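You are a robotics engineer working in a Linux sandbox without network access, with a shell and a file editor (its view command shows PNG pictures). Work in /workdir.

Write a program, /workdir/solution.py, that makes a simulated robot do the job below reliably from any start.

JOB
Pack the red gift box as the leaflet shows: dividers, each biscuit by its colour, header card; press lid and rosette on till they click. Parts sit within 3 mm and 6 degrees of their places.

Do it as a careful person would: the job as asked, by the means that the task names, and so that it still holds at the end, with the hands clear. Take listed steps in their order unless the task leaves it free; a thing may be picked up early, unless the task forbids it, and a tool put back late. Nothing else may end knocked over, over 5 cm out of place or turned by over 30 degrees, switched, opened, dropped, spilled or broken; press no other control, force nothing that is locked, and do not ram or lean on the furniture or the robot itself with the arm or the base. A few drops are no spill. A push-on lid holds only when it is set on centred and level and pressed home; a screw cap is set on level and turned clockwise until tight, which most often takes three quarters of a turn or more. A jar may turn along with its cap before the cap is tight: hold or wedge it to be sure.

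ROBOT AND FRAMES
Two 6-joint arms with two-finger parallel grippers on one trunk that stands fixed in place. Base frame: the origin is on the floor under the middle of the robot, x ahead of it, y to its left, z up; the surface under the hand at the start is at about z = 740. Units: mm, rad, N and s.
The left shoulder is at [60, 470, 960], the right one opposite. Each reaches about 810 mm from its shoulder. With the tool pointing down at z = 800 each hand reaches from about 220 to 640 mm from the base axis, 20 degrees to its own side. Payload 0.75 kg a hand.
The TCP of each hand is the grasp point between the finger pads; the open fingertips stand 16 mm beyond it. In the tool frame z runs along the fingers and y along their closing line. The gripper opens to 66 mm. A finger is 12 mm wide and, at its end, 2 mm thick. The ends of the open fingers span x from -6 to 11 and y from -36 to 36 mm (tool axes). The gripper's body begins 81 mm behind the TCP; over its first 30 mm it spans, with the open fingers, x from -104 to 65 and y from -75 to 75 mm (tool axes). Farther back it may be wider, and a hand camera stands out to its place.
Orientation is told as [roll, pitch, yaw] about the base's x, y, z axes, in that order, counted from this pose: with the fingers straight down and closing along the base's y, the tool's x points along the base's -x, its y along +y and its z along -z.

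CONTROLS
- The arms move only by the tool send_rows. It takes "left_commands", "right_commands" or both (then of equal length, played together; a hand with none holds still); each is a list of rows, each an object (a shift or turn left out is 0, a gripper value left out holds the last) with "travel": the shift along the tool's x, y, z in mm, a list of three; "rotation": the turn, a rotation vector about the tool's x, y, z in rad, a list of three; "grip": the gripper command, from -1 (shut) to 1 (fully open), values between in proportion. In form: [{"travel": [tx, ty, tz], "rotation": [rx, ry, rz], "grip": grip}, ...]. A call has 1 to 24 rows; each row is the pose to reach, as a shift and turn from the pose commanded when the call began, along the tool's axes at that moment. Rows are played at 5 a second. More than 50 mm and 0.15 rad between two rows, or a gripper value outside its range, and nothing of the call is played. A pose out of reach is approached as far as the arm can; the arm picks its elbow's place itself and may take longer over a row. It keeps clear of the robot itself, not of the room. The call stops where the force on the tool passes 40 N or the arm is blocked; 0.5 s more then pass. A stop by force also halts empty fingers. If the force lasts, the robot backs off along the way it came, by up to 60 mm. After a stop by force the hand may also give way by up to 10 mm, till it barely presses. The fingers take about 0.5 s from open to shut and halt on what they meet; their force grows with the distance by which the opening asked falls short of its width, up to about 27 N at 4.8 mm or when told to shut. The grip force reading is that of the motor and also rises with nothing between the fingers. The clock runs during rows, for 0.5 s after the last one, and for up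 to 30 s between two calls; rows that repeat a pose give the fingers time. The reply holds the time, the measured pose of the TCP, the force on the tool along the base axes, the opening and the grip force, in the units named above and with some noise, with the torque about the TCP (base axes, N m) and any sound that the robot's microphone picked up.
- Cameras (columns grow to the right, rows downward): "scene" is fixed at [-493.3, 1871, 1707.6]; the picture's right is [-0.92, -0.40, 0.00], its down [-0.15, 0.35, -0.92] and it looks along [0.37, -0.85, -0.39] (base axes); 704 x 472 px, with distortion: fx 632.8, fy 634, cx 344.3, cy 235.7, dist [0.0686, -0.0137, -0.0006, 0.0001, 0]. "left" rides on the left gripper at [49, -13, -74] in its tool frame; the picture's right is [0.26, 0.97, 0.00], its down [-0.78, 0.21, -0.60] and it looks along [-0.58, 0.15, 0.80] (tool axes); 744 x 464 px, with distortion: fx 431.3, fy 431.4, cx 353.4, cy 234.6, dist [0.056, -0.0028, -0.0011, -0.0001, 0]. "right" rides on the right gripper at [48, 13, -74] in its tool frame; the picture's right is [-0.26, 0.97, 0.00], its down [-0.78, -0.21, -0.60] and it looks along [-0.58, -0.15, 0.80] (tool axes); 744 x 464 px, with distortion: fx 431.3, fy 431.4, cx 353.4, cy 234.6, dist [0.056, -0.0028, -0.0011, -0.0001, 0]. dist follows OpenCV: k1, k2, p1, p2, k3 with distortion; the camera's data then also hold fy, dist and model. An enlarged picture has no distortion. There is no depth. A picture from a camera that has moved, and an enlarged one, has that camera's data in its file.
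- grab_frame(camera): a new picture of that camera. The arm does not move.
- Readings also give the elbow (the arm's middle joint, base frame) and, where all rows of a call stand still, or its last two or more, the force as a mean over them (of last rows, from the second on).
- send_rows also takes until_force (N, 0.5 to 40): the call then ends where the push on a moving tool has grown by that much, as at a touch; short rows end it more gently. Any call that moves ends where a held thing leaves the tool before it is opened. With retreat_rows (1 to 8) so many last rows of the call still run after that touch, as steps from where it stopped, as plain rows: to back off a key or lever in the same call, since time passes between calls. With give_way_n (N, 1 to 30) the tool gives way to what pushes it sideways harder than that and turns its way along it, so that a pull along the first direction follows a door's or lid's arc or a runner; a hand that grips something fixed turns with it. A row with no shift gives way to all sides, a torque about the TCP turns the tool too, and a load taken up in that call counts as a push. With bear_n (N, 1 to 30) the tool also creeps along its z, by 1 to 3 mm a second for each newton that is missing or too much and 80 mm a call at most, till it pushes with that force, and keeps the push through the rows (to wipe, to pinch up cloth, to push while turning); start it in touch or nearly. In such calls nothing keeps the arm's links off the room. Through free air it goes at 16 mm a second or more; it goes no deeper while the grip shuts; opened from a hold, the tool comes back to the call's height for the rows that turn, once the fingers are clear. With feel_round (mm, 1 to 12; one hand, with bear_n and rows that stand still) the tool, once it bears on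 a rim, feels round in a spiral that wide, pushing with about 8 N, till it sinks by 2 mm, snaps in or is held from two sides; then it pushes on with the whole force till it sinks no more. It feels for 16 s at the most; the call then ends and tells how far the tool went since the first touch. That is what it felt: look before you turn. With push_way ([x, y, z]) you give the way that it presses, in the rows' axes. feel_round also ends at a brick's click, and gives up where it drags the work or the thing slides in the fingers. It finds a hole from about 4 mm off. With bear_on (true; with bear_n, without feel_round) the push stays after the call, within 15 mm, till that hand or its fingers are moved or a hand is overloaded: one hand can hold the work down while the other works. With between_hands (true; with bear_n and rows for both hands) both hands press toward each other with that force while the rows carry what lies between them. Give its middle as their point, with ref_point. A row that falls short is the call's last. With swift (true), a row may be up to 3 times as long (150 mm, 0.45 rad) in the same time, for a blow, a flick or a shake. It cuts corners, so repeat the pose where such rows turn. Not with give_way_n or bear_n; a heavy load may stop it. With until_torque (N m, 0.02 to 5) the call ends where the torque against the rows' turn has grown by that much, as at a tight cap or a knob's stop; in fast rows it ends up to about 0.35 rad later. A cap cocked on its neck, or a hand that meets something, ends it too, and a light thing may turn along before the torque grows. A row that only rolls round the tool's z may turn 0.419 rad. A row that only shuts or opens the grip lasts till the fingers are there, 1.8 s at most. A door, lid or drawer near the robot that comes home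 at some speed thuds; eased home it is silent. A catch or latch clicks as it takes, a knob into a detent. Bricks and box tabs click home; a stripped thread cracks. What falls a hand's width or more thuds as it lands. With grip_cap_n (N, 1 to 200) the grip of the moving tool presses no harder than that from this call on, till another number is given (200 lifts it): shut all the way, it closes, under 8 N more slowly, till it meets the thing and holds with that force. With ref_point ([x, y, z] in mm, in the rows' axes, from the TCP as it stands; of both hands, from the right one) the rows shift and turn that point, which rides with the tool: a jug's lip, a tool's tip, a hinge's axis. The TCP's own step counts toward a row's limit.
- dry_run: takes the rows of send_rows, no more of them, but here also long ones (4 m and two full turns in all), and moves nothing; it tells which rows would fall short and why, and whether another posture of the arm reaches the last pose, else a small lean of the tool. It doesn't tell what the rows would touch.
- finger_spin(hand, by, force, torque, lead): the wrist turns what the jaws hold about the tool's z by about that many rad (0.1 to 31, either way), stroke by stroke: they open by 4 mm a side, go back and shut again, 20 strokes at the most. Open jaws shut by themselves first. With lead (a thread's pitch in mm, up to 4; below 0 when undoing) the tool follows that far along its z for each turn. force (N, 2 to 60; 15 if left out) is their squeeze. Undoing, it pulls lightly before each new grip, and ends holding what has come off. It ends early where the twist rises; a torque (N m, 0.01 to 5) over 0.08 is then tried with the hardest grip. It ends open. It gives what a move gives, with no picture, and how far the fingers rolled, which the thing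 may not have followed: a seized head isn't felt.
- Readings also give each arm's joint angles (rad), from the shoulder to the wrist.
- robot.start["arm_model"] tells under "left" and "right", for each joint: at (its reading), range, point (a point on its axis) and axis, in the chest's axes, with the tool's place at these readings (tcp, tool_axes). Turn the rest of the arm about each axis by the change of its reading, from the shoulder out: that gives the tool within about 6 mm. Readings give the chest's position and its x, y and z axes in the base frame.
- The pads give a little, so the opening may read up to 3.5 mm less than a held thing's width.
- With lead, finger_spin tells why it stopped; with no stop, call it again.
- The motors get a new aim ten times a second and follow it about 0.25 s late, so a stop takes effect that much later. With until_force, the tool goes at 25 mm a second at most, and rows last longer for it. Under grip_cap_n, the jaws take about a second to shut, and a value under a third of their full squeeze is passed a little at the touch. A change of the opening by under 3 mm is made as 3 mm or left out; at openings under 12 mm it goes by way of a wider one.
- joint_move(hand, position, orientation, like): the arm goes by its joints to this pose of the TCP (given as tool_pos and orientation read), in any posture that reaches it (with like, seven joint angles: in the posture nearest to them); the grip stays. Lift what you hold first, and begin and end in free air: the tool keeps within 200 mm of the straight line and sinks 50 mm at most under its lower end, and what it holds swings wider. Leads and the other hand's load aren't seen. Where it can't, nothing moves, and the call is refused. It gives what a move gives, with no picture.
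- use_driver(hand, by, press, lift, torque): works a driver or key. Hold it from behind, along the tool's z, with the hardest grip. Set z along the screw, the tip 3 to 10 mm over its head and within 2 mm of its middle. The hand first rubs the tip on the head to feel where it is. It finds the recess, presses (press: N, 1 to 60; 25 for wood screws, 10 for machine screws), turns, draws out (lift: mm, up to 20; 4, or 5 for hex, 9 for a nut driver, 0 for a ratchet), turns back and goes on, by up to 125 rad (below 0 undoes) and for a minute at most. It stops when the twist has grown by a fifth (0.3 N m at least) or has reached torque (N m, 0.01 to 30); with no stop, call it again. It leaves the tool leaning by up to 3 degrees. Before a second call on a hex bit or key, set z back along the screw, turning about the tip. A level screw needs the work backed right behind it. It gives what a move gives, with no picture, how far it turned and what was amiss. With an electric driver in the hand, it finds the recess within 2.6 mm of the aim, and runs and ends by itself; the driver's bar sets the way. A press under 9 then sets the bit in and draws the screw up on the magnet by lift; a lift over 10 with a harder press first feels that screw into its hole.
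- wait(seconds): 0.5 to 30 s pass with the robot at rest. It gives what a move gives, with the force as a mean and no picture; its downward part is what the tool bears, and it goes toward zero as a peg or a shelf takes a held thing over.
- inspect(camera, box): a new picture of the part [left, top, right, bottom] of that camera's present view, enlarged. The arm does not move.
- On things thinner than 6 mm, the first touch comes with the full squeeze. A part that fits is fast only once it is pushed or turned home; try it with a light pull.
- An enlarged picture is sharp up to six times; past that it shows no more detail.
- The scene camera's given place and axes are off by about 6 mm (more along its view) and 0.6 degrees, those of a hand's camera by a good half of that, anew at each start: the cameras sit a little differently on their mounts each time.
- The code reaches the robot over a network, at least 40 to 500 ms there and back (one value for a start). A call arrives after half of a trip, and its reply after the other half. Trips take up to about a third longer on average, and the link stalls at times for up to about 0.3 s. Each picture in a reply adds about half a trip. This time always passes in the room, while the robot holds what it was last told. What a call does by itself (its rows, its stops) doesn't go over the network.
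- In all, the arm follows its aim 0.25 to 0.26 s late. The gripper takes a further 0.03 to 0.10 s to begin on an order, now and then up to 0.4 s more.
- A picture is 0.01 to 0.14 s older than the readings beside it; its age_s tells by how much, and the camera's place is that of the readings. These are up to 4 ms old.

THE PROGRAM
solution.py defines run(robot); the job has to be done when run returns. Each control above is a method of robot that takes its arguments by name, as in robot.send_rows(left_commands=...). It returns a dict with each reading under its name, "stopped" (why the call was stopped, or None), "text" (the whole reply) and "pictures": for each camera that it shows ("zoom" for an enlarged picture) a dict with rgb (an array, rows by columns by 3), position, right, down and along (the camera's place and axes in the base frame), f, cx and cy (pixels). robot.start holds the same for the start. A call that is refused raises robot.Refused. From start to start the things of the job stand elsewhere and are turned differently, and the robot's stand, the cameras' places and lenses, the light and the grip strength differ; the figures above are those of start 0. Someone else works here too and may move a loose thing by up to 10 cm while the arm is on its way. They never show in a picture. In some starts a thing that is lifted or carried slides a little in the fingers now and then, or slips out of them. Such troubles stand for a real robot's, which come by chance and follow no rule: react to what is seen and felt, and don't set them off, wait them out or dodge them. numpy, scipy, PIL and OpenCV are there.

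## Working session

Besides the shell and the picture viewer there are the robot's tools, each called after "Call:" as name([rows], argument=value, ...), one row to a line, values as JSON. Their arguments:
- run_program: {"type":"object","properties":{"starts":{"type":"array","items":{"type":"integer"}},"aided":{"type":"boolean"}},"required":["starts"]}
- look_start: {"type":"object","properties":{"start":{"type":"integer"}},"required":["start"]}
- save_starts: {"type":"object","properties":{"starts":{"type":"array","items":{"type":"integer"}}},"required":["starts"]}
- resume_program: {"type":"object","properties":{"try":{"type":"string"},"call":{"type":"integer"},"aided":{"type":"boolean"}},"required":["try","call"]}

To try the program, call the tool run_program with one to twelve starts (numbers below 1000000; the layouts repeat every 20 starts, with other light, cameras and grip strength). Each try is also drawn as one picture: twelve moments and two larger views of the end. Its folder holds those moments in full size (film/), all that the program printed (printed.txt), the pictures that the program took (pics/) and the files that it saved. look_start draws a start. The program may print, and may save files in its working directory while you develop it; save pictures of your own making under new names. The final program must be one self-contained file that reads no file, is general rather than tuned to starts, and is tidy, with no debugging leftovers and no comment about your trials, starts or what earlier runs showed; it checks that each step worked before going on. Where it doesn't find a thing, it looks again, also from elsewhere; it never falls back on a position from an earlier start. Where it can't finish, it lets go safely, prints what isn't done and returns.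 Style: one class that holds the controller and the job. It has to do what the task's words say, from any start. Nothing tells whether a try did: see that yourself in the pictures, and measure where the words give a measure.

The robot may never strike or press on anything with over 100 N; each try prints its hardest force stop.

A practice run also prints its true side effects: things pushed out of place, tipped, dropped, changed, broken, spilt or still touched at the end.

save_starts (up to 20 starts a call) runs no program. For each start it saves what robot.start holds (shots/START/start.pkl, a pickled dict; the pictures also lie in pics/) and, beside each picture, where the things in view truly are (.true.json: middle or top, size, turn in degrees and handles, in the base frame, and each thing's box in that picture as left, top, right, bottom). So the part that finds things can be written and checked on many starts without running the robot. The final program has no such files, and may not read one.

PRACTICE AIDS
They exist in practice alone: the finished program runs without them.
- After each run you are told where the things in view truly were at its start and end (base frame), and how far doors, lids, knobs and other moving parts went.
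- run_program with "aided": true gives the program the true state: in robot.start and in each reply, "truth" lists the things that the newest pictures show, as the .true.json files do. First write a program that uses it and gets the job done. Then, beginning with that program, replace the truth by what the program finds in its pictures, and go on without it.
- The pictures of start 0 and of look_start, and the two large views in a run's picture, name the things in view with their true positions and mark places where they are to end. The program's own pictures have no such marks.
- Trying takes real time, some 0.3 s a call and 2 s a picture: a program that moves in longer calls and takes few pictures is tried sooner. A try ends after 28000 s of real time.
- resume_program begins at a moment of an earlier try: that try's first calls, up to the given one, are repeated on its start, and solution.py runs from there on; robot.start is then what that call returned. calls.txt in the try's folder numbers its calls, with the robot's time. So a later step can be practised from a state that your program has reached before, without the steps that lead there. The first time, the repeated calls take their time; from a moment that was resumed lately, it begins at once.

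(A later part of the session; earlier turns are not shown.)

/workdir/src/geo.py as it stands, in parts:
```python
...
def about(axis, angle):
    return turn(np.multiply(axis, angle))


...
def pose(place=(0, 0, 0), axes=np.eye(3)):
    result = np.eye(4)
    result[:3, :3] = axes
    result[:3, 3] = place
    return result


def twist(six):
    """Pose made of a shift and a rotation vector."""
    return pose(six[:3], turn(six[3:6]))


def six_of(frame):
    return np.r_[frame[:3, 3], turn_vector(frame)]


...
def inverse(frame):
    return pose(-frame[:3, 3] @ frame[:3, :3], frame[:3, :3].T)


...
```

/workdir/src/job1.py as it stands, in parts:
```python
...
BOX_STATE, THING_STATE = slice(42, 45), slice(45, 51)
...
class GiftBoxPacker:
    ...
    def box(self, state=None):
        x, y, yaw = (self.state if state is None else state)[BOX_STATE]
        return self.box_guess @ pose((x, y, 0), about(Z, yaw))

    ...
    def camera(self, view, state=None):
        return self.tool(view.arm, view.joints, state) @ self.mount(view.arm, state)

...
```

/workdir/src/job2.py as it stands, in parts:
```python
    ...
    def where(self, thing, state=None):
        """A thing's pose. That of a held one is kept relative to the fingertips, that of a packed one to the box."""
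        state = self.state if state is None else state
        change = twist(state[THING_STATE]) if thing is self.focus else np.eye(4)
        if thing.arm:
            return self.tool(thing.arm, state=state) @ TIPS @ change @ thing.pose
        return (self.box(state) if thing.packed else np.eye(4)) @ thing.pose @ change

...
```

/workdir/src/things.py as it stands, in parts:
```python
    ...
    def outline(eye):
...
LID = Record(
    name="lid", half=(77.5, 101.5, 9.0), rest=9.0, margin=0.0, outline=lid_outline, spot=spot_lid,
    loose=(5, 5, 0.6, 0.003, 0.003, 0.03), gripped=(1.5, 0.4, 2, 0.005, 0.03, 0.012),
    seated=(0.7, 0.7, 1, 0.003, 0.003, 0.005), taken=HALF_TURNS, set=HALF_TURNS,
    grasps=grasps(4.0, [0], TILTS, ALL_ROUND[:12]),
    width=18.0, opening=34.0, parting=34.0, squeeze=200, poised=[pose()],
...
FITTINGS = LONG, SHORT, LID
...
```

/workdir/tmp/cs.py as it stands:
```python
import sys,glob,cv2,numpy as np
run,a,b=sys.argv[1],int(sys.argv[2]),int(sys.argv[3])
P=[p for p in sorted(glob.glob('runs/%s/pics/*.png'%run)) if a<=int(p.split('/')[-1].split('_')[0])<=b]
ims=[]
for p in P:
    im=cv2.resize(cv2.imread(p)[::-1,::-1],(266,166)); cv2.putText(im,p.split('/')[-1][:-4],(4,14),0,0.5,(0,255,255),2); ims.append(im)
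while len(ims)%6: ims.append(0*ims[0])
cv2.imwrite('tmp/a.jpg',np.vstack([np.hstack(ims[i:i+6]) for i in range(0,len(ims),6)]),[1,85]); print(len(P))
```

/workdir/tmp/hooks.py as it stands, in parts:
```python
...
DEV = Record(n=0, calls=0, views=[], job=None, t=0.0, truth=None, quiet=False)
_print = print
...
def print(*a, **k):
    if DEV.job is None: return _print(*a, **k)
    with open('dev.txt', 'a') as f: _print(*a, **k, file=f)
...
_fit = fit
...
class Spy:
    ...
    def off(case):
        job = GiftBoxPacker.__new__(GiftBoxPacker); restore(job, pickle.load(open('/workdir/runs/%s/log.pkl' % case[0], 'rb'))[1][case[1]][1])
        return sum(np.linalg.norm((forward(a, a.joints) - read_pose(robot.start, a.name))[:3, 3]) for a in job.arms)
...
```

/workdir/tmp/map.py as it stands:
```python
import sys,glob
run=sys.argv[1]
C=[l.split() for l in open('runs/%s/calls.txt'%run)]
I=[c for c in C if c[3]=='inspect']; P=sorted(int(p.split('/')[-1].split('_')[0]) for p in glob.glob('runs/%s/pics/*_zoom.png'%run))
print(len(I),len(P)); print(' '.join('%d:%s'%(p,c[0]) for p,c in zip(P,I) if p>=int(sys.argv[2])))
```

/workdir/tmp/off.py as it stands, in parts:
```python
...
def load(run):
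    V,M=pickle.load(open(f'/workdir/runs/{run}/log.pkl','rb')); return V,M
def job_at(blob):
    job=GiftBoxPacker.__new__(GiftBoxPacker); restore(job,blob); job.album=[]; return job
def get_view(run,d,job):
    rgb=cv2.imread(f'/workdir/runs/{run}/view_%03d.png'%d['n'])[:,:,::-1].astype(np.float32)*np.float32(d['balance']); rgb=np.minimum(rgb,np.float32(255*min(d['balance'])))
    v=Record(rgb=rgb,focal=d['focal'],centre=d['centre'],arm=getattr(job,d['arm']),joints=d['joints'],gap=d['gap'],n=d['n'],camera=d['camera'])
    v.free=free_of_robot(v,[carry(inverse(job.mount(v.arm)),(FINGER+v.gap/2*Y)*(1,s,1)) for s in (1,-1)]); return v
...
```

```bash
cd /workdir && cat > tmp/strk.py <<'EOF'
import pickle,numpy as np,sys,re,glob
np.set_printoptions(precision=1,suppress=True,linewidth=200)
R=sum((pickle.load(open(f,'rb')) for f in sys.argv[1:]),[])
from collections import defaultdict
G=defaultdict(list)
for r in R: G[r['run'],r['i']].append(r)
out=[]
for (run,i),g in G.items():
    for a,b in zip(g,g[1:]):
        if np.linalg.norm(b['true']-a['true'])>0.9 or (np.linalg.norm(a['both'][1])>2.1 and np.sign(a['cell'][1])==(1 if a['k']==0 else 0)):
            d=b['true']-a['true']; s=-a['both'][1]; u=s/np.linalg.norm(s)
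            if np.linalg.norm(s)>1.5: out.append((np.linalg.norm(s),d@u,np.cross(u,d),np.linalg.norm(a['true']),np.linalg.norm(b['true']),*(d-s),*s))
A=np.array(out); print(len(A),A.mean(0),A.std(0)); print(A[:40])
M=np.array([np.linalg.norm(.4*r['hole']+.6*r['line'][1]) for r in R if r['k']==0 and r['cell'][1]>0]); print([(t,round((M>t).mean(),2)) for t in (1.2,1.3,1.4,1.5,1.6,1.7,1.9)])
M=np.array([np.linalg.norm(r['both'][1]) for r in R if r['k']==0 and r['cell'][1]>0]); print([(t,round((M>t).mean(),2)) for t in (1.2,1.3,1.4,1.5,1.6,1.7,1.9)])
EOF
python tmp/strk.py tmp/exA.pkl tmp/exB.pkl 2>&1 | grep -v Deprec; grep -h -B14 "STROKE" runs/061_start95/dev.txt | grep -v "fit\|EXAM" | head -60
```

```text
  if np.linalg.norm(s)>1.5: out.append((np.linalg.norm(s),d@u,np.cross(u,d),np.linalg.norm(a['true']),np.linalg.norm(b['true']),*(d-s),*s))
34 [ 2.7  1.6  0.2  2.1  1.3  0.1 -0.1  0.2  0.4] [1.2 1.2 0.7 1.1 0.7 1.1 1.4 1.8 2.4]
[[ 2.3  0.6  0.9  2.1  1.6  0.2 -1.9 -1.3  1.9]
 [ 1.9  2.1  1.   1.6  1.5 -1.   0.1 -0.2  1.9]
 [ 3.1  1.9  0.6  2.9  1.  -1.   0.9  3.  -0.9]
 [ 2.2  0.8 -0.4  0.6  0.6 -1.  -0.9  1.9  1. ]
 [ 2.8  2.8 -1.4  1.8  1.5  1.4  0.3 -0.6  2.7]
 [ 2.   1.1  1.7  1.5  1.2  1.6 -0.9 -1.6 -1.1]
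 [ 3.2 -0.8 -0.8  1.2  2.2  3.3 -2.3 -2.2  2.3]
 [ 2.9  2.1  0.7  2.2  0.2  0.  -1.1 -2.   2.1]
 [ 1.9 -0.6  1.   1.1  2.1 -2.3 -1.4  1.2  1.5]
 [ 3.1  0.8 -0.5  2.1  1.2 -1.5 -1.7  2.5  1.8]
 [ 2.   2.  -0.   2.   0.2 -0.  -0.   2.   0. ]
 [ 1.7  0.9 -0.3  1.   0.4 -0.7 -0.5  1.7  0.5]
 [ 1.9  1.3 -0.1  1.8  0.8 -0.3 -0.5  1.3  1.4]
 [ 1.9  1.  -0.3  2.5  1.6  0.7 -0.7 -0.8  1.7]
 [ 2.3  1.1 -0.2  1.9  0.9  0.5 -1.  -0.5  2.2]
 [ 2.4  1.   0.1  2.6  1.7  0.5 -1.3 -1.   2.1]
 [ 2.1  1.6 -0.2  1.7  0.3  0.6 -0.1 -1.8  1.2]
 [ 2.2  0.9 -0.4  1.2  1.3  1.3 -0.5 -1.6  1.4]
 [ 2.2  2.6  0.3  0.8  2.3  0.1  0.5  1.6  1.6]
 [ 2.8  4.2 -0.   2.4  1.9 -0.4  1.3 -0.8  2.7]
 [ 2.3  1.4  0.8  1.3  1.1 -0.4 -1.1 -0.8  2.1]
 [ 2.1  0.8  0.6  2.4  1.7  1.3  0.6 -1.4 -1.6]
 [ 3.7  0.8 -0.1  2.6  1.8  0.5 -2.8 -0.5  3.7]
 [ 3.8  2.9  0.1  2.   1.   0.2 -0.9 -1.1  3.7]
 [ 2.2  0.2  0.9  2.1  2.6  2.1  0.5 -1.7 -1.4]
 [ 2.5  3.6  0.6  2.4  1.3  1.  -0.8  1.1 -2.2]
 [ 7.3  4.   1.9  6.3  2.7 -0.7  3.7  4.7 -5.7]
 [ 4.   0.9 -0.4  2.7  1.7 -1.6  2.7  1.5 -3.7]
 [ 3.2  0.6  1.9  1.7  2.4  0.9  3.1  1.1 -3.1]
 [ 2.4  2.2 -0.5  2.4  0.7 -0.4  0.3 -0.6 -2.3]
 [ 2.3  2.3 -0.   1.4  0.9  0.   0.1 -0.9  2.1]
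 [ 6.4  4.2  0.4  5.8  1.5 -1.1  1.9  4.1 -4.9]
 [ 2.3  1.4  0.   1.5  0.2 -0.6  0.7  1.6 -1.7]
 [ 2.2  2.1  0.9  1.5  1.  -0.7 -0.7 -1.4  1.7]]
[(1.2, np.float64(0.33)), (1.3, np.float64(0.28)), (1.4, np.float64(0.24)), (1.5, np.float64(0.21)), (1.6, np.float64(0.15)), (1.7, np.float64(0.12)), (1.9, np.float64(0.08))]
[(1.2, np.float64(0.34)), (1.3, np.float64(0.28)), (1.4, np.float64(0.24)), (1.5, np.float64(0.2)), (1.6, np.float64(0.17)), (1.7, np.float64(0.13)), (1.9, np.float64(0.08))]
   slide True [-0.2 -0.6 0.2 | 0.1 -0.1 -0.2] [-2.  2. -0.] gap 0.0 call 683
   settle 0 True [-0.2 -0.6 0.2 | 0.1 -0.1 -0.2]
   slide True [0.7 0.8 2.2 | -0.1 -0.0 -0.0] [-12.  11.   1.] gap 0.0 call 684
   slide True [1.2 -0.3 2.4 | -0.2 -0.2 -0.0] [-14.  12.   1.] gap 0.0 call 685
   slide True [1.5 -0.1 2.5 | -0.2 -0.2 -0.0] [ 10. -11.   3.] gap 0.0 call 686
   slide True [1.1 -0.1 1.7 | -0.4 -0.3 0.1] [ 6. -5.  1.] gap 0.0 call 687
   slide True [0.3 -0.1 2.8 | -0.2 0.1 -0.1] [ 2. -4.  1.] gap 0.0 call 688
   slide True [-1.3 1.9 -9.7 | 0.6 0.6 0.0] [-4.  6. -4.] gap 0.0 call 689
   STROKE pink [-0.5  2.7  0. ] 11
   slide True [-0.9 -0.9 1.5 | 0.1 0.0 -0.2] [-12.  10.   0.] gap 0.0 call 694
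   settle 3 True [0.2 0.6 0.3 | 0.7 0.2 0.4]
   slide True [1.5 -0.6 1.1 | -0.1 -0.4 0.1] [ 9. -8. -0.] gap 0.0 call 698
   slide True [1.3 -0.4 2.2 | -0.3 -0.1 -0.1] [-5.  5.  2.] gap 0.0 call 699
   slide True [1.6 -0.5 3.3 | -0.2 -0.4 -0.1] [ 3. -4.  2.] gap 0.0 call 700
   slide True [1.3 -0.4 4.7 | -0.2 -0.4 -0.0] [-1.  3.  2.] gap 0.0 call 701
   slide True [1.4 -2.5 7.1 | -0.5 -0.4 0.0] [-13.  11.   2.] gap 0.0 call 702
   slide True [1.7 -0.2 0.6 | -0.4 -0.4 -0.1] [ 15. -13.   4.] gap 0.0 call 703
   slide True [1.4 0.2 0.7 | -0.1 -0.2 0.1] [1. 1. 0.] gap 0.0 call 704
   slide True [0.7 0.6 0.8 | -0.0 -0.1 0.1] [-2.  1.  0.] gap 0.0 call 705
   slide True [-2.4 0.0 -6.5 | 0.3 0.4 0.2] [-1.  0. -3.] gap 0.0 call 706
   STROKE green [1.25 1.48 0.  ] 17
--
   slide True [0.9 -0.0 2.4 | -0.1 -0.1 0.2] [-14.  13.   0.] gap 0.0 call 717
   settle 1 True [0.8 -0.1 0.7 | -0.1 -0.0 0.2]
   slide True [0.9 0.2 0.4 | -0.1 -0.0 0.2] [-7.  8.  1.] gap 0.0 call 719
   slide True [1.2 -0.1 1.2 | -0.2 -0.2 -0.2] [-6.  6.  2.] gap 0.0 call 720
   slide True [1.4 -0.2 2.5 | -0.2 -0.3 -0.0] [-11.  10.   2.] gap 0.0 call 721
   slide True [0.7 -0.7 4.0 | -0.1 -0.2 0.1] [-13.  13.   1.] gap 0.0 call 722
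   slide True [1.5 -1.4 4.9 | -0.6 -0.7 0.0] [-3.  3.  4.] gap 0.0 call 723
   slide True [2.4 0.1 2.0 | -0.3 -0.3 0.1] [-5.  5.  2.] gap 0.0 call 724
   slide True [1.9 0.5 2.0 | -0.1 -0.3 0.1] [ 12. -10.   3.] gap 0.0 call 725
   slide True [1.2 0.6 2.3 | -0.1 -0.1 0.1] [-11.  12.  -0.] gap 0.0 call 726
   slide True [-0.7 1.2 -8.1 | 0.5 0.4 0.1] [ 15. -15.  -3.] gap 0.0 call 727
   STROKE pink [-1.61 -1.17  0.  ] 15
   slide True [0.3 -1.2 5.3 | -0.0 -0.2 0.1] [-16.  13.   1.] gap 0.0 call 732
   settle 1 True [-0.2 -0.0 0.6 | 0.2 -0.0 0.1]
   slide True [0.1 -0.4 2.0 | -0.0 -0.2 -0.0] [-15.  13.   1.] gap 0.0 call 734
   slide True [1.1 -1.0 2.3 | -0.2 -0.3 -0.1] [-8.  8.  2.] gap 0.0 call 735
   slide True [1.2 -1.1 3.4 | -0.1 -0.4 -0.1] [-10.   8.   1.] gap 0.0 call 736
   slide True [1.6 -1.7 4.8 | -0.4 -0.5 0.1] [0. 0. 2.] gap 0.0 call 737
   slide True [1.3 -1.3 5.8 | -0.4 -0.3 -0.1] [-6.  5.  5.] gap 0.0 call 738
   slide True [-0.3 -0.7 2.3 | -0.0 -0.1 0.0] [-1.  0.  2.] gap 0.0 call 739
   slide True [0.2 -0.3 2.2 | -0.1 -0.1 -0.1] [-4.  4.  1.] gap 0.0 call 740
   slide True [-1.9 2.4 -9.1 | 0.3 0.4 -0.2] [ 15. -13.  -1.] gap 0.0 call 741
   STROKE green [2.52 1.63 0.  ] 14
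   sight True v201 94/87 rest 252/350 s9 109% in box [2.2 69.9 12.0 | 0.0 0.0 0.0] 
   sight True v201 47/60 rest 254/348 s4 74% in box [47.2 70.7 12.0 | -0.0 0.0 0.0] 
   slide True [-1.5 2.6 -3.7 | 0.4 0.3 -0.1] [-12.  10.   0.] gap 0.0 call 752
   settle 6 True [0.4 -0.8 1.2 | -0.4 -0.2 0.1]
   slide True [0.2 -0.2 0.5 | 0.1 0.0 0.0] [ 5. -5. -2.] gap 0.0 call 759
   slide True [0.4 -1.3 4.2 | -0.3 -0.1 0.1] [-14.  13.   1.] gap 0.0 call 760
   slide True [-0.0 -0.5 -1.2 | 0.2 0.1 -0.1] [ 15. -16.   0.] gap 0.0 call 761
   slide True [-1.2 0.1 -0.9 | 0.2 0.1 0.2] [-0.  1. -1.] gap 0.0 call 762
   STROKE pink [-2.17  2.12 -0.  ] 15
   sight True v204 105/111 rest 362/447 s5 91% in box [2.0 69.9 12.0 | 0.0 -0.0 -0.0] 
   slide True [-0.9 -0.7 -1.2 | 0.0 0.3 0.1] [-1.  1. -3.] gap 0.0 call 773
   settle 0 True [-0.9 -0.7 -1.2 | 0.0 0.3 0.1]
   slide True [0.8 0.2 1.4 | -0.1 -0.0 0.0] [-12.  11.  -0.] gap 0.0 call 774
   slide True [0.0 -0.2 0.3 | -0.3 -0.3 -0.1] [ 17. -16.   0.] gap 0.0 call 775
   slide True [-1.2 0.8 -3.4 | 0.1 0.2 0.2] [ 11. -12.  -2.] gap 0.0 call 776
```

```bash
cd /workdir && python tmp/map.py 062_start2022 690; python tmp/cs.py 062_start2022 745 870; sed -n '/^LID = /,/^KINDS/p' solution.py
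```

```text
260 260
691:634 694:637 697:640 701:644 702:645 712:654 713:655 715:657 716:658 724:666 725:667 727:669 728:670 732:674 733:675 735:677 748:689 749:690 751:692 752:693 755:696 756:697 758:699 759:700 762:703 763:704 768:709 769:710 771:712 772:713 776:717 777:718 787:728 788:729 790:731 791:732 794:734 795:735 803:743 804:744 806:746 807:747 812:752 813:753 820:760 821:761 827:767 828:768 833:773 834:774 845:784 846:785 853:792 854:793 857:796 868:807 869:808 871:810 872:811 881:819 882:820 885:823 886:824 888:826 889:827 893:831 894:832 896:834 906:844 907:845
41
LID = Record(
    name="lid", half=(77.5, 101.5, 9.0), rest=9.0, margin=0.0, outline=lid_outline, spot=spot_lid,
    loose=(5, 5, 0.6, 0.003, 0.003, 0.03), gripped=(1.5, 0.4, 2, 0.005, 0.03, 0.012),
    seated=(0.7, 0.7, 1, 0.003, 0.003, 0.005), taken=HALF_TURNS, set=HALF_TURNS,
    grasps=grasps(4.0, [0], TILTS, ALL_ROUND[:12]),
    width=18.0, opening=34.0, parting=34.0, squeeze=200, poised=[pose()],
    entry=9.0, stages=((-4, 4, 0.6 * X, 0.6 * Y),), astray=(3.0, 3.0, 6.0, 0.08, 0.08, 0.04))
ROSETTE = Record(
    name="rosette", half=(22.0, 22.0, 13.0), rest=13.0, margin=3.0, outline=rosette_outline, spot=spot_rosette,
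    loose=(6, 6, 0.6, 0.01, 0.01, 0.01), gripped=(3, 1.0, 2, 0.02, 0.06, 0.01),
    seated=(1, 1, 3, 0.02, 0.02, 0.01), taken=ALL_ROUND, set=ALL_ROUND,
    grasps=grasps(-4.0, [0], TILTS, [0]),
    width=43.0, opening=60.0, parting=56.0, squeeze=20, poised=[pose(), pose(axes=about(Y, 0.15))],
    entry=15.0, stages=((8, 12, X, Y), (-1, 6, 0.8 * X, 0.8 * Y)), astray=(3.0, 3.0, 8.0, 0.1, 0.1, np.pi))
DIVIDERS = LONG, SHORT
FITTINGS = LONG, SHORT, LID
FLAT = LONG, SHORT, CARD
KINDS = LONG, SHORT, LID, ROSETTE, CARD, BISCUIT
```

View /workdir/tmp/a.jpg

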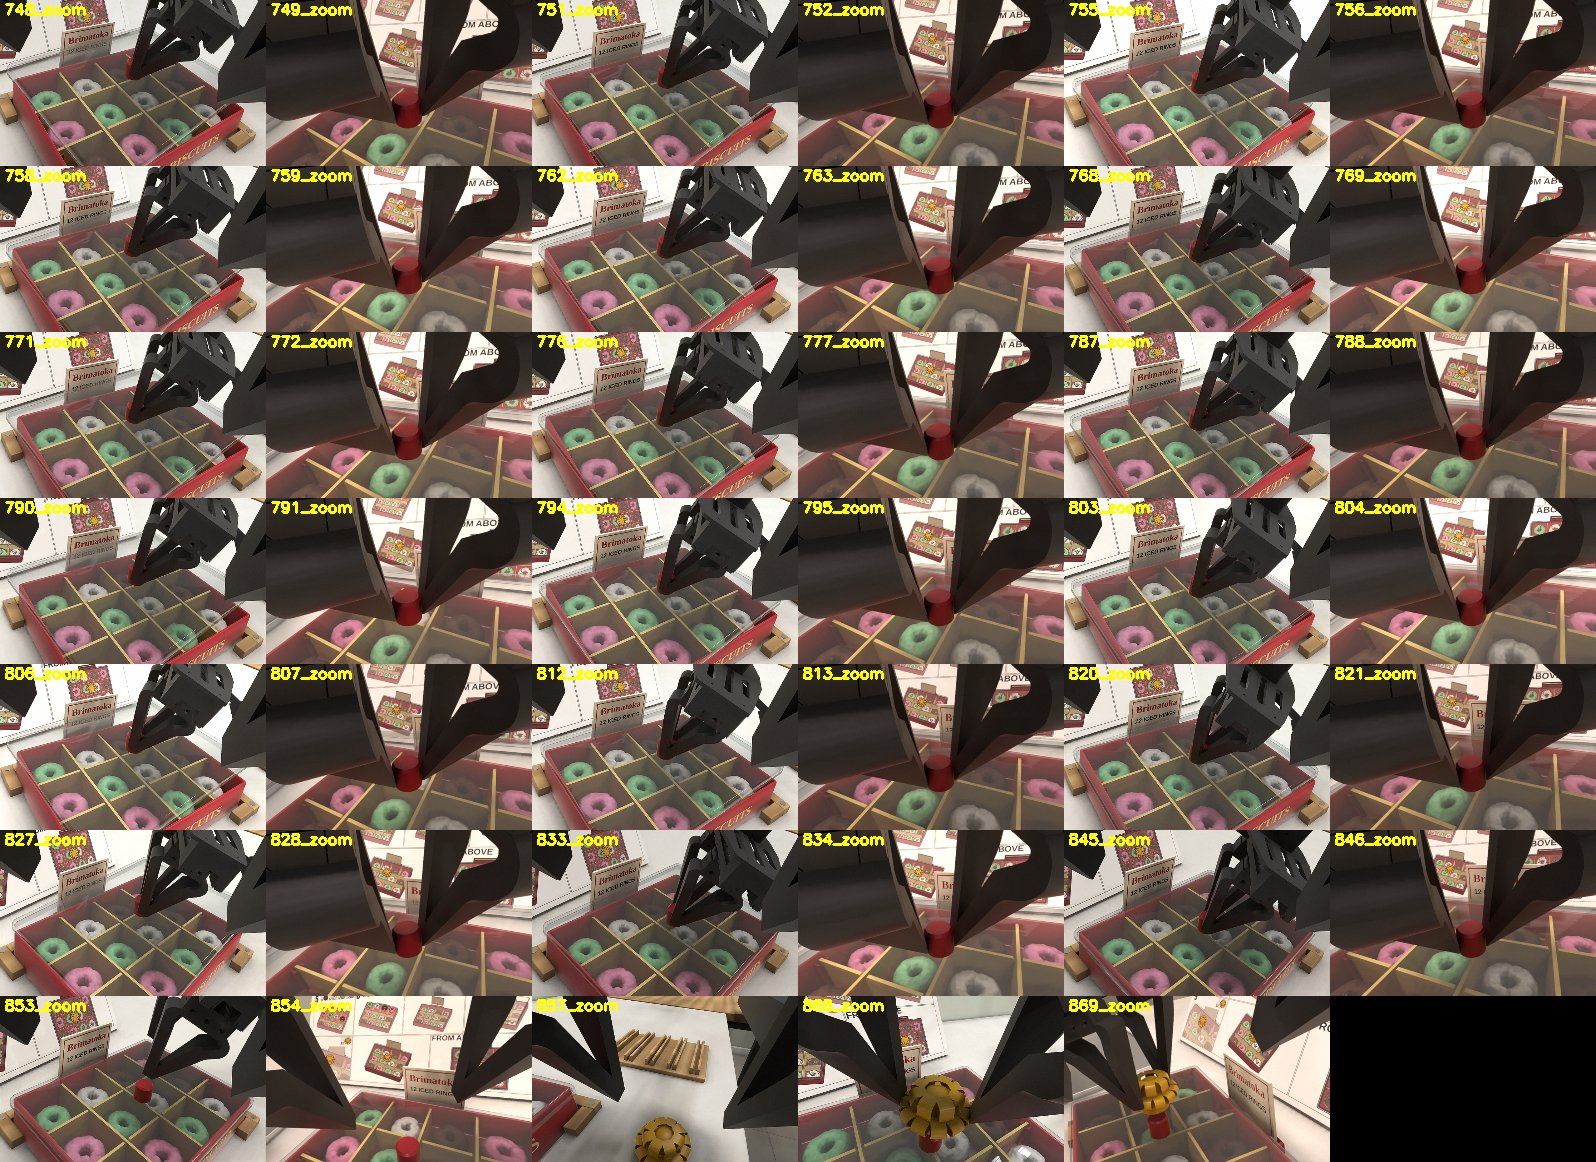

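```bash
cd /workdir && python - <<'EOF'
import cv2,numpy as np
ims=[cv2.imread('runs/062_start2022/pics/%s_zoom.png'%n)[::-1,::-1] for n in (735,748,755,756,806,812)]
cv2.imwrite('tmp/a.jpg',np.vstack([np.hstack(ims[i:i+2]) for i in (0,2,4)]),[1,92])
EOF
sed -n '/^def lid_outline/,/^def rosette_outline/p' solution.py; sed -n '/^def spot_lid/,/^def spot_biscuits/p' solution.py; grep -n "^SLIPS\|^PIVOTS\|^RAISED\|^ALONG_STAND" -A1 solution.py
```

```text
def lid_outline(thing, eye):
    rim = prism(eye, rectangle(*thing.kind.half[:2]), Z, -thing.kind.rest, 0.0, clear_edge, spacing=4.0, trim=6.0)
    return rim + turned(eye, [(8.0, 1.0, 1.0), (8.0, KNOB - 1.3, 1.0)], red_edge)


def rosette_outline(thing, eye):
def spot_lid(views, area, kind):
    """The lid is found by its knob; its yaw is that at which its rim lies on the most edges."""
    for frame, length, width in blobs(views, area, [kind.rest + 7], is_red):
        if 10 < width < 23 and length < 36:
            points = level_grid((frame[:2, 3], (132, 132)), kind.rest - 2)
            field, counts = (sum(layers) for layers in zip(*(edge_field(view, points) for view in views)))
            field = field / np.maximum(counts, 1)
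            rim = prism(1e4 * Z, rectangle(*kind.half[:2]), Z, 0, 0, None)
            on_rim = np.vstack([edge.points for edge in rim]) @ (1, 1j, 0)
            normals = np.vstack([edge.outward for edge in rim]) @ (1, 1j, 0)

            def score(yaw):
                cells = np.outer((0.98, 1.0, 1.02), on_rim) * np.exp(1j * yaw) / CELL + len(points) // 2 * (1 + 1j)
                found = field[np.rint(cells.imag).astype(int), np.rint(cells.real).astype(int)]
                return np.mean(np.max(np.real(found * np.conj(normals * np.exp(1j * yaw)) ** 2), 0))

            yaw = max(np.radians(np.arange(-90, 90)), key=score)
            if score(yaw) > 0.1:
                yield pose(frame[:3, 3], about(Z, yaw)), None


def spot_biscuits(views, area, kind):
916:SLIPS = sorted((np.array([along, 0, out, 0, pitch, 0]) for along in (0, 14, -14, 28, -28) for out in (0, 8)
917-                for pitch in (0, 0.15, -0.15, 0.3, -0.3)), key=lambda slip: np.abs(slip) @ (1, 0, 2, 0, 90, 0))[1:]
918:ALONG_STAND = [np.array([0, along, 0, 0, 0, 0]) for along in (14, -14, 28, -28)]
919:RAISED = [np.array([0, 0, rise, 0, 0, 0]) for rise in (6, 12, 18, 24)]
920:PIVOTS = [np.array([0, 0, 0, 0, pitch, 0]) for pitch in (0.07, -0.07, 0.15, -0.15)]
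921-CORNERS = np.array(list(itertools.product((1, -1), repeat=3)))
```

View /workdir/tmp/a.jpg

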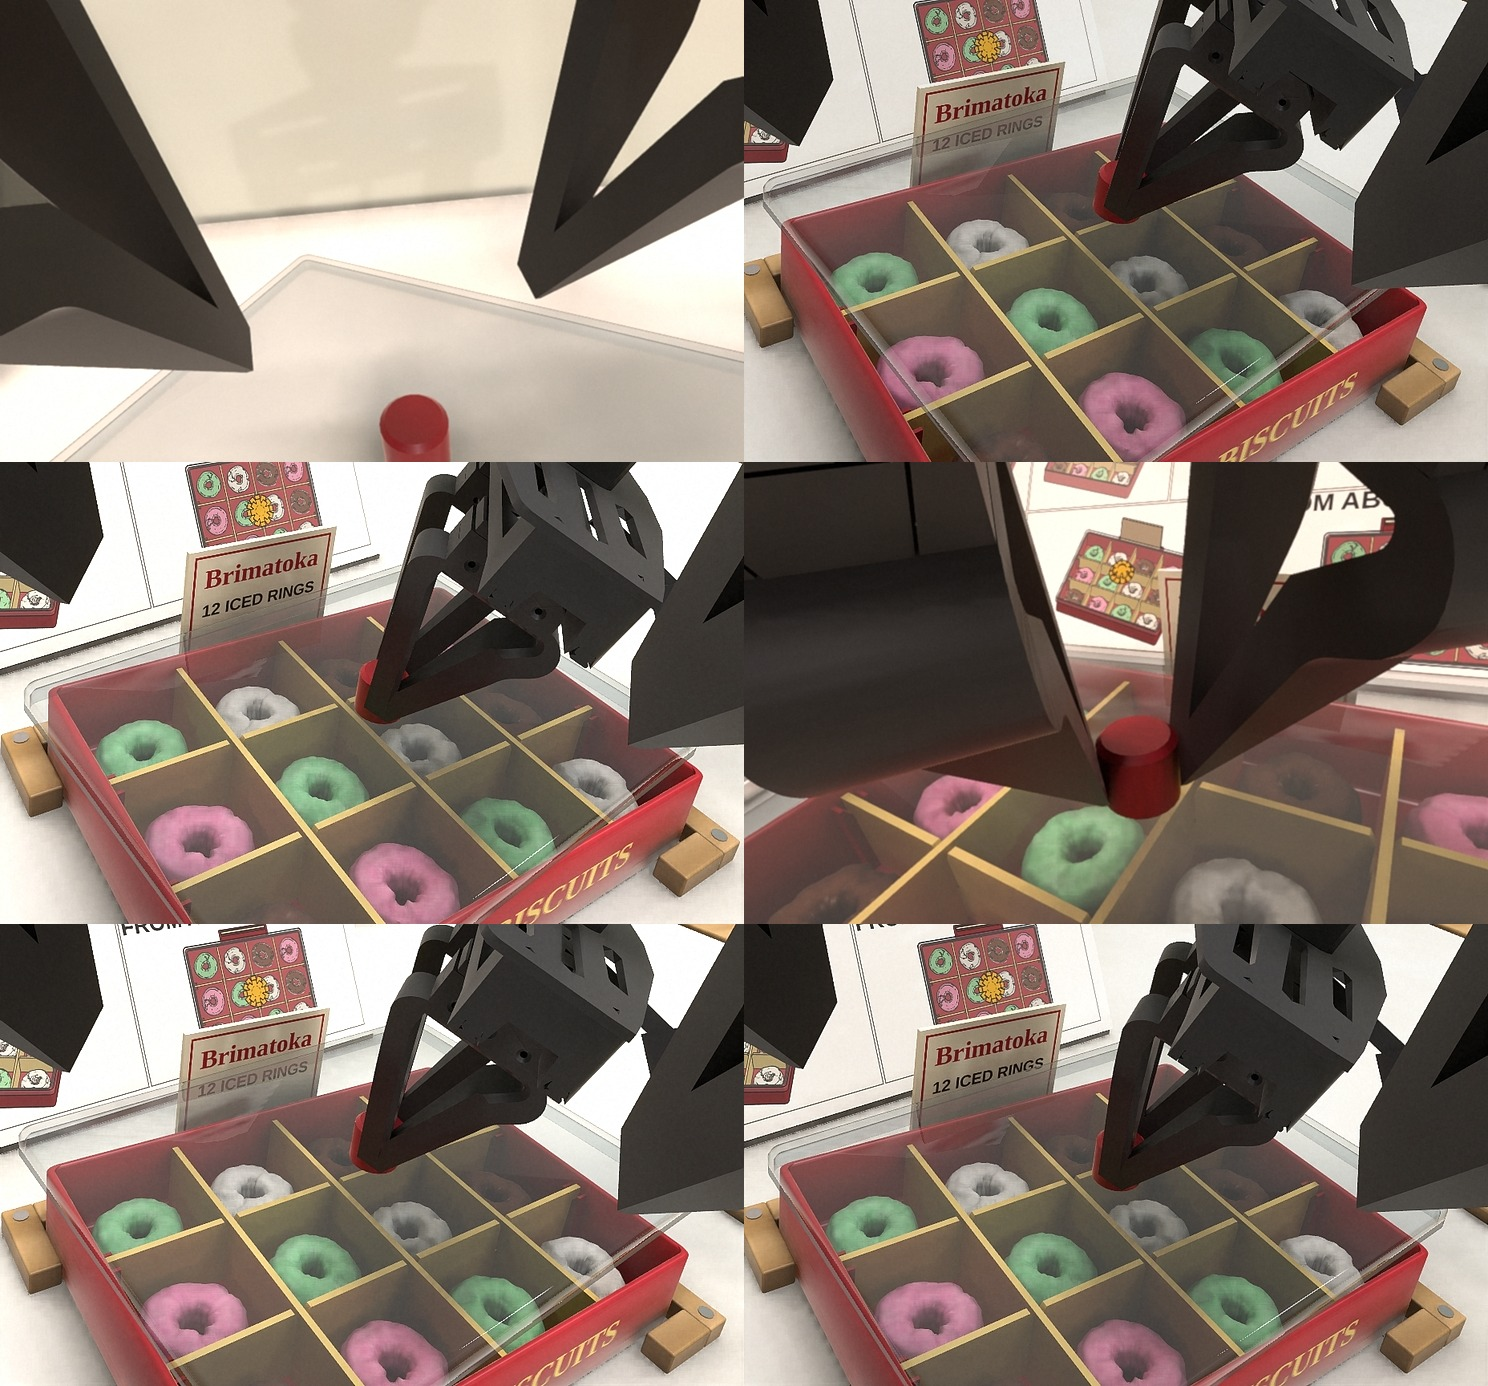

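```bash
cd /workdir && cat > tmp/lidt.py <<'EOF'
import sys,glob,pickle,numpy as np,copy,time
exec(open('tmp/off.py').read())
DEV.quiet=True
def case(run):
    V,M=load(run)
    lo,hi=M['step17'][0],M['step18'][0]
    E=[v for v in V if v['who'] in('<listcomp>','watch') and lo<=v['call']<=hi]
    for a,b in zip(E,E[1:]):
        job=job_at(b['state'])
        if any(x.held is not None and x.held.kind is LID for x in job.arms): return V,a,b
def trial(job,thing,views,reaches,guess):
    shown=[thing]+[o for o in job.things if o is not thing and o.packed and o.kind in FITTINGS]
    def layout(state):
        frames=[job.where(o,state) for o in shown]+[job.box(state)]
        cams=[inverse(job.camera(v,state)) for v in views]
        return [(v,o,i@f) for o,f in zip(outlines,frames) for v,i in zip(views,cams)]
    job.state[THING_STATE]=guess
    outlines=[job.outline(o) for o in shown]+[box_outline]
    r=_fit(layout,job.state,job.doubt,reaches); job.state[THING_STATE]=0
    return r
if __name__=='__main__':
 for pat in sys.argv[1:]:
  for d in sorted(glob.glob('runs/%s*/log.pkl'%pat)):
    run=d.split('/')[1]
    try: V,a,b=case(run)
    except Exception as e: continue
    job=job_at(b['state']); views=[get_view(run,x,job) for x in (a,b)]; thing=job.focus; P=thing.pose.copy(); s=run[4:]+' '
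    t=time.time()
    for yaw in (0,0.03,-0.03,0.06,-0.06,0.12,-0.12,0.2,-0.2):
        g=six_of(P@pose(axes=about(Z,yaw))@inverse(P)); r=trial(job,thing,views,(10,6,3,1.5,0.8),g)
        ch=six_of(inverse(P)@twist(r.values[THING_STATE])@P)
        s+=' | %3d/%3d y%5.1f s%2.0f'%(r.hits[:2,0].sum(),r.expected[:2,0].sum(),np.degrees(ch[5]),r.strain)
    _print(s,'%.1f'%(time.time()-t),flush=True)
EOF
python tmp/lidt.py 061 054
```

```text
start73  |  99/221 y -0.2 s10 |  97/221 y  0.3 s13 | 100/219 y -0.3 s17 |  66/204 y  2.1 s15 |  72/196 y -2.8 s18 |  59/201 y  6.2 s14 |  52/218 y -6.2 s13 |  47/200 y 11.6 s11 |  45/218 y-10.7 s13 3.1
start81  |  79/174 y  0.6 s12 |  77/175 y  0.9 s14 |  78/205 y -0.8 s14 |  65/179 y  2.5 s16 |  77/208 y -0.9 s24 |  39/180 y  6.9 s12 |  41/191 y -6.2 s15 |  40/187 y 10.5 s20 |  33/196 y-11.4 s13 4.1
start86  | 109/162 y -0.7 s15 |  94/166 y  0.1 s13 | 102/163 y -0.7 s20 |  81/161 y  1.7 s17 |  82/164 y -2.0 s12 |  43/148 y  6.8 s 6 |  41/162 y -6.3 s 7 |  49/148 y 10.3 s14 |  36/158 y-10.8 s10 4.4
start87  |  83/224 y -0.5 s16 |  82/218 y  1.4 s19 |  85/225 y -0.9 s16 |  68/226 y  2.0 s17 |  75/218 y -2.2 s19 |  67/215 y  6.9 s17 |  68/228 y -6.6 s17 |  59/211 y 10.8 s14 |  57/221 y-12.5 s14 3.1
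start88  |  71/206 y -0.2 s18 |  54/198 y  2.1 s22 |  46/219 y -1.7 s 8 |  44/193 y  3.7 s14 |  45/212 y -3.1 s 8 |  38/196 y  6.3 s11 |  40/205 y -6.1 s 8 |  33/175 y 11.2 s10 |  31/206 y-10.6 s10 4.1
start90  |  74/197 y  0.8 s17 |  63/202 y  1.6 s12 |  66/206 y -1.1 s16 |  53/202 y  2.8 s15 |  66/214 y -2.6 s16 |  42/200 y  5.8 s21 |  50/223 y -6.2 s22 |  36/205 y 11.0 s18 |  39/224 y-11.3 s15 4.0
start92  |  82/223 y -0.2 s13 |  99/222 y  0.4 s13 |  87/225 y -0.5 s13 |  72/214 y  2.8 s 6 |  75/227 y -1.7 s21 |  63/220 y  5.5 s15 |  59/231 y -6.7 s11 |  52/217 y 10.1 s15 |  56/237 y-11.3 s12 4.0
start94  |  96/184 y -0.1 s 9 | 104/185 y -0.0 s13 |  90/185 y -0.5 s14 |  98/190 y  0.4 s25 |  90/184 y -0.6 s36 |  58/191 y  6.1 s 9 |  53/198 y -6.7 s 8 |  37/191 y 10.4 s 8 |  43/204 y-11.9 s 6 3.5
start95  |  79/177 y -0.3 s20 |  88/173 y  0.3 s22 |  84/181 y -0.7 s22 |  52/167 y  1.8 s23 |  64/180 y -1.9 s22 |  49/171 y  5.8 s21 |  64/175 y -6.6 s16 |  37/166 y 10.6 s19 |  41/187 y-11.7 s15 4.7
start97  | 130/236 y  0.4 s 7 | 135/235 y  0.5 s11 | 135/235 y  0.1 s13 |  85/233 y  1.8 s14 | 104/230 y -0.8 s37 |  68/218 y  5.6 s21 |  69/238 y -5.6 s23 |  52/227 y 11.3 s28 |  55/245 y-10.9 s10 4.3
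start98  | 101/167 y -1.0 s24 |  70/173 y  1.8 s26 |  94/173 y -1.9 s21 |  68/166 y  2.9 s24 |  77/172 y -2.8 s22 |  63/172 y  5.2 s31 |  57/173 y -6.8 s18 |  49/164 y 10.4 s22 |  51/174 y-11.2 s15 4.8
start99  |  72/185 y -0.6 s10 |  90/168 y  0.2 s18 |  61/193 y -1.7 s13 |  55/172 y  2.6 s10 |  57/191 y -2.8 s10 |  39/187 y  7.0 s12 |  41/186 y -5.4 s14 |  39/188 y 11.0 s11 |  43/176 y-11.1 s12 5.2
start60  |  66/212 y -0.2 s12 |  66/227 y  1.4 s 8 |  82/221 y -0.7 s13 |  56/217 y  2.9 s 5 |  59/233 y -2.9 s 9 |  50/215 y  7.2 s 5 |  65/225 y -6.3 s14 |  46/218 y 11.2 s 6 |  41/227 y-12.3 s14 4.6
start61  |  78/205 y  0.5 s14 |  70/209 y  2.1 s22 |  67/206 y -0.6 s22 |  70/212 y  2.2 s23 |  50/221 y -2.3 s26 |  37/190 y  5.9 s21 |  44/223 y -5.6 s27 |  38/193 y 10.7 s24 |  28/228 y-10.8 s22 4.4
start62  |  77/187 y  0.4 s 4 |  54/176 y  1.2 s 5 |  52/181 y -0.2 s13 |  52/178 y  1.9 s12 |  57/172 y -2.7 s16 |  65/177 y  6.4 s 6 |  42/175 y -6.0 s14 |  66/174 y 10.3 s10 |  32/176 y-10.8 s 6 3.6
start63  |  81/173 y  0.3 s 9 |  61/176 y  1.5 s 6 |  69/201 y -1.2 s 6 |  73/182 y  2.5 s 8 |  65/204 y -3.3 s 7 |  46/179 y  5.8 s 7 |  48/203 y -6.4 s 5 |  40/176 y 10.9 s 8 |  46/207 y-11.0 s 6 4.4
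start64  |  54/217 y  0.1 s10 |  62/223 y  0.3 s13 |  47/210 y -1.1 s14 |  46/191 y  2.3 s22 |  42/206 y -2.8 s11 |  32/194 y  6.4 s27 |  29/208 y -7.0 s14 |  26/200 y 11.4 s22 |  28/215 y-11.3 s20 3.9
start65  |  66/200 y -0.7 s15 |  79/188 y  0.4 s13 |  62/206 y -1.1 s12 |  77/177 y  1.5 s22 |  71/210 y -3.1 s19 |  38/184 y  6.3 s16 |  52/185 y -6.1 s15 |  34/187 y 11.6 s15 |  34/205 y-11.1 s12 4.3
start67  |  92/215 y  0.7 s 9 |  91/219 y  1.1 s 7 |  87/212 y -0.5 s10 |  91/220 y  2.2 s10 |  70/224 y -2.3 s13 |  66/221 y  5.6 s 8 |  63/228 y -7.2 s 5 |  54/221 y 11.3 s10 |  48/231 y-11.5 s 5 3.5
start68  |  76/197 y  0.4 s21 |  62/181 y  1.8 s16 |  73/201 y  0.1 s27 |  48/177 y  3.9 s14 |  54/207 y -3.0 s12 |  43/192 y  6.2 s13 |  31/191 y -7.2 s13 |  26/180 y 10.6 s12 |  38/185 y-11.4 s11 4.9
start69  |  97/214 y -0.2 s16 | 103/213 y  0.6 s24 |  88/218 y -1.5 s15 |  69/216 y  2.5 s22 |  95/223 y -1.7 s21 |  39/217 y  6.3 s14 |  52/222 y -6.3 s13 |  39/209 y 10.6 s17 |  44/225 y-11.1 s17 4.5
start70  |  73/221 y  0.8 s18 |  72/209 y  2.4 s12 |  53/217 y -1.2 s16 |  73/209 y  2.8 s11 |  58/211 y -3.3 s18 |  52/203 y  5.4 s15 |  46/223 y -6.9 s13 |  42/201 y 10.0 s15 |  40/244 y-11.4 s15 4.3
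start71  |  86/220 y  0.5 s13 |  91/215 y  0.6 s15 |  96/218 y -0.2 s17 |  66/215 y  2.3 s17 |  78/222 y -1.3 s21 |  43/213 y  5.3 s15 |  48/224 y -5.1 s17 |  32/213 y 11.2 s11 |  37/225 y-12.1 s11 4.2
start72  |  79/193 y  2.0 s15 |  80/192 y  2.1 s 7 |  71/198 y -0.5 s11 |  77/195 y  2.9 s14 |  60/197 y -2.2 s13 |  41/194 y  5.9 s10 |  34/199 y -6.9 s 8 |  34/192 y 11.5 s11 |  33/211 y-11.4 s 9 4.2
```

```bash
cd /workdir && awk '/PICK rosette/{c++} c==1' runs/061_start87/dev.txt | cut -c1-190 | head -70; python tmp/map.py 062_start2019 800; python tmp/cs.py 062_start2019 800 870
```

```text
PICK rosette None right cost 3.6 at [ 475.42 -412.94]  to [ 0.  0. 53.] offset 0.0 tilt 0.45 call 801 view 225
   sight True v225 36/49 rest 178/455 s6 57% in box [-22.9 -411.0 13.2 | 0.1 -0.1 89.1] 
   slide True [0.6 -1.3 -1.6 | -0.3 0.1 0.1] [-7.  1. -2.] gap 59.8 call 805
   settle 2 True [0.8 -0.2 0.5 | 0.1 0.3 0.3]
   slide True [1.2 -0.9 -1.5 | -0.2 -0.0 0.2] [-7.  0. -1.] gap 59.8 call 808
   settle 4 True [0.2 -0.3 0.5 | -0.2 0.3 0.0]
   slide True [3.0 -1.3 1.1 | -0.1 -0.2 0.2] [ 8. -2. -1.] gap 42.5 call 814
   slide True [-0.2 1.0 3.7 | 0.2 0.0 0.1] [-8. -9. -1.] gap 42.5 call 818
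   sight True v226 79/113 rest 306/507 s17 66% in box [0.5 1.2 81.8 | 2.8 -3.8 45.8] in hand [-1.0 -0.1 2.0 | -0.8 -4.2 0.1]
   slide True [1.6 0.0 2.9 | 0.1 -0.2 -0.2] [8. 9. 2.] gap 42.5 call 821
   settle 1 True [-0.8 -0.3 0.5 | -0.1 0.4 0.3]
   sight True v228 78/105 rest 266/501 s13 62% in box [-1.0 -0.9 71.8 | 0.3 2.2 45.6] in hand [-0.8 0.0 1.9 | -1.7 -2.6 0.3]
   settle 3 True [0.4 -0.0 -0.9 | 0.0 0.1 0.1]
   settle 0 True [0.4 -0.0 0.0 | 0.0 0.1 0.1]
   slide True [-1.4 -0.6 -1.4 | -0.1 0.3 0.1] [ -9. -10.  -2.] gap 42.0 call 829
   sight True v230 79/109 rest 263/504 s26 62% in box [-2.0 -1.1 60.9 | 3.3 -7.6 45.5] in hand [-1.1 0.1 2.2 | -1.7 -10.7 0.2]
   SINKS 8 False height 11.2
   slide True [0.4 1.0 -0.9 | 0.1 0.1 -0.0] [11. 12. -0.] gap 42.0 call 832
   sight True v232 70/99 rest 272/468 s44 71% in box [-1.6 -1.0 82.4 | 6.2 -13.4 45.6] in hand [-2.2 -0.2 3.2 | -2.1 -17.3 0.1]
Trouble: the right arm cannot reach along its way
   slide True [-0.7 0.7 -1.8 | 0.1 0.1 0.0] [ 0.  3. -2.] gap 42.0 call 835
Trouble: the right arm cannot reach its goal
   slide True [0.2 1.7 2.8 | 0.4 0.1 0.1] [-4. -3. -1.] gap 42.0 call 836
Trouble: the right arm cannot reach its goal
   slide True [-0.0 0.6 -1.3 | 0.1 -0.0 0.0] [ 7. 10. -0.] gap 42.0 call 837
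   slide True [-1.7 -0.5 -3.0 | 0.1 0.6 0.2] [-4.  0. -2.] gap 42.0 call 839
   settle 1 True [0.7 -0.3 0.4 | -0.1 -0.0 0.2]
   slide True [-2.2 -0.5 -2.4 | -0.0 0.4 0.1] [ 0. -0. -3.] gap 42.0 call 841
   slide True [4.9 -0.2 4.0 | -0.2 -0.7 0.2] [ 4.  1. -1.] gap 60.1 call 843
240 240
800:739 804:743 805:744 812:750 813:751 815:753 816:754 827:765 832:770 834:772 851:788 864:801 865:802 871:808 872:809 879:816 880:817 883:820 884:821 888:825 889:826 892:828 904:840 905:841
13
```

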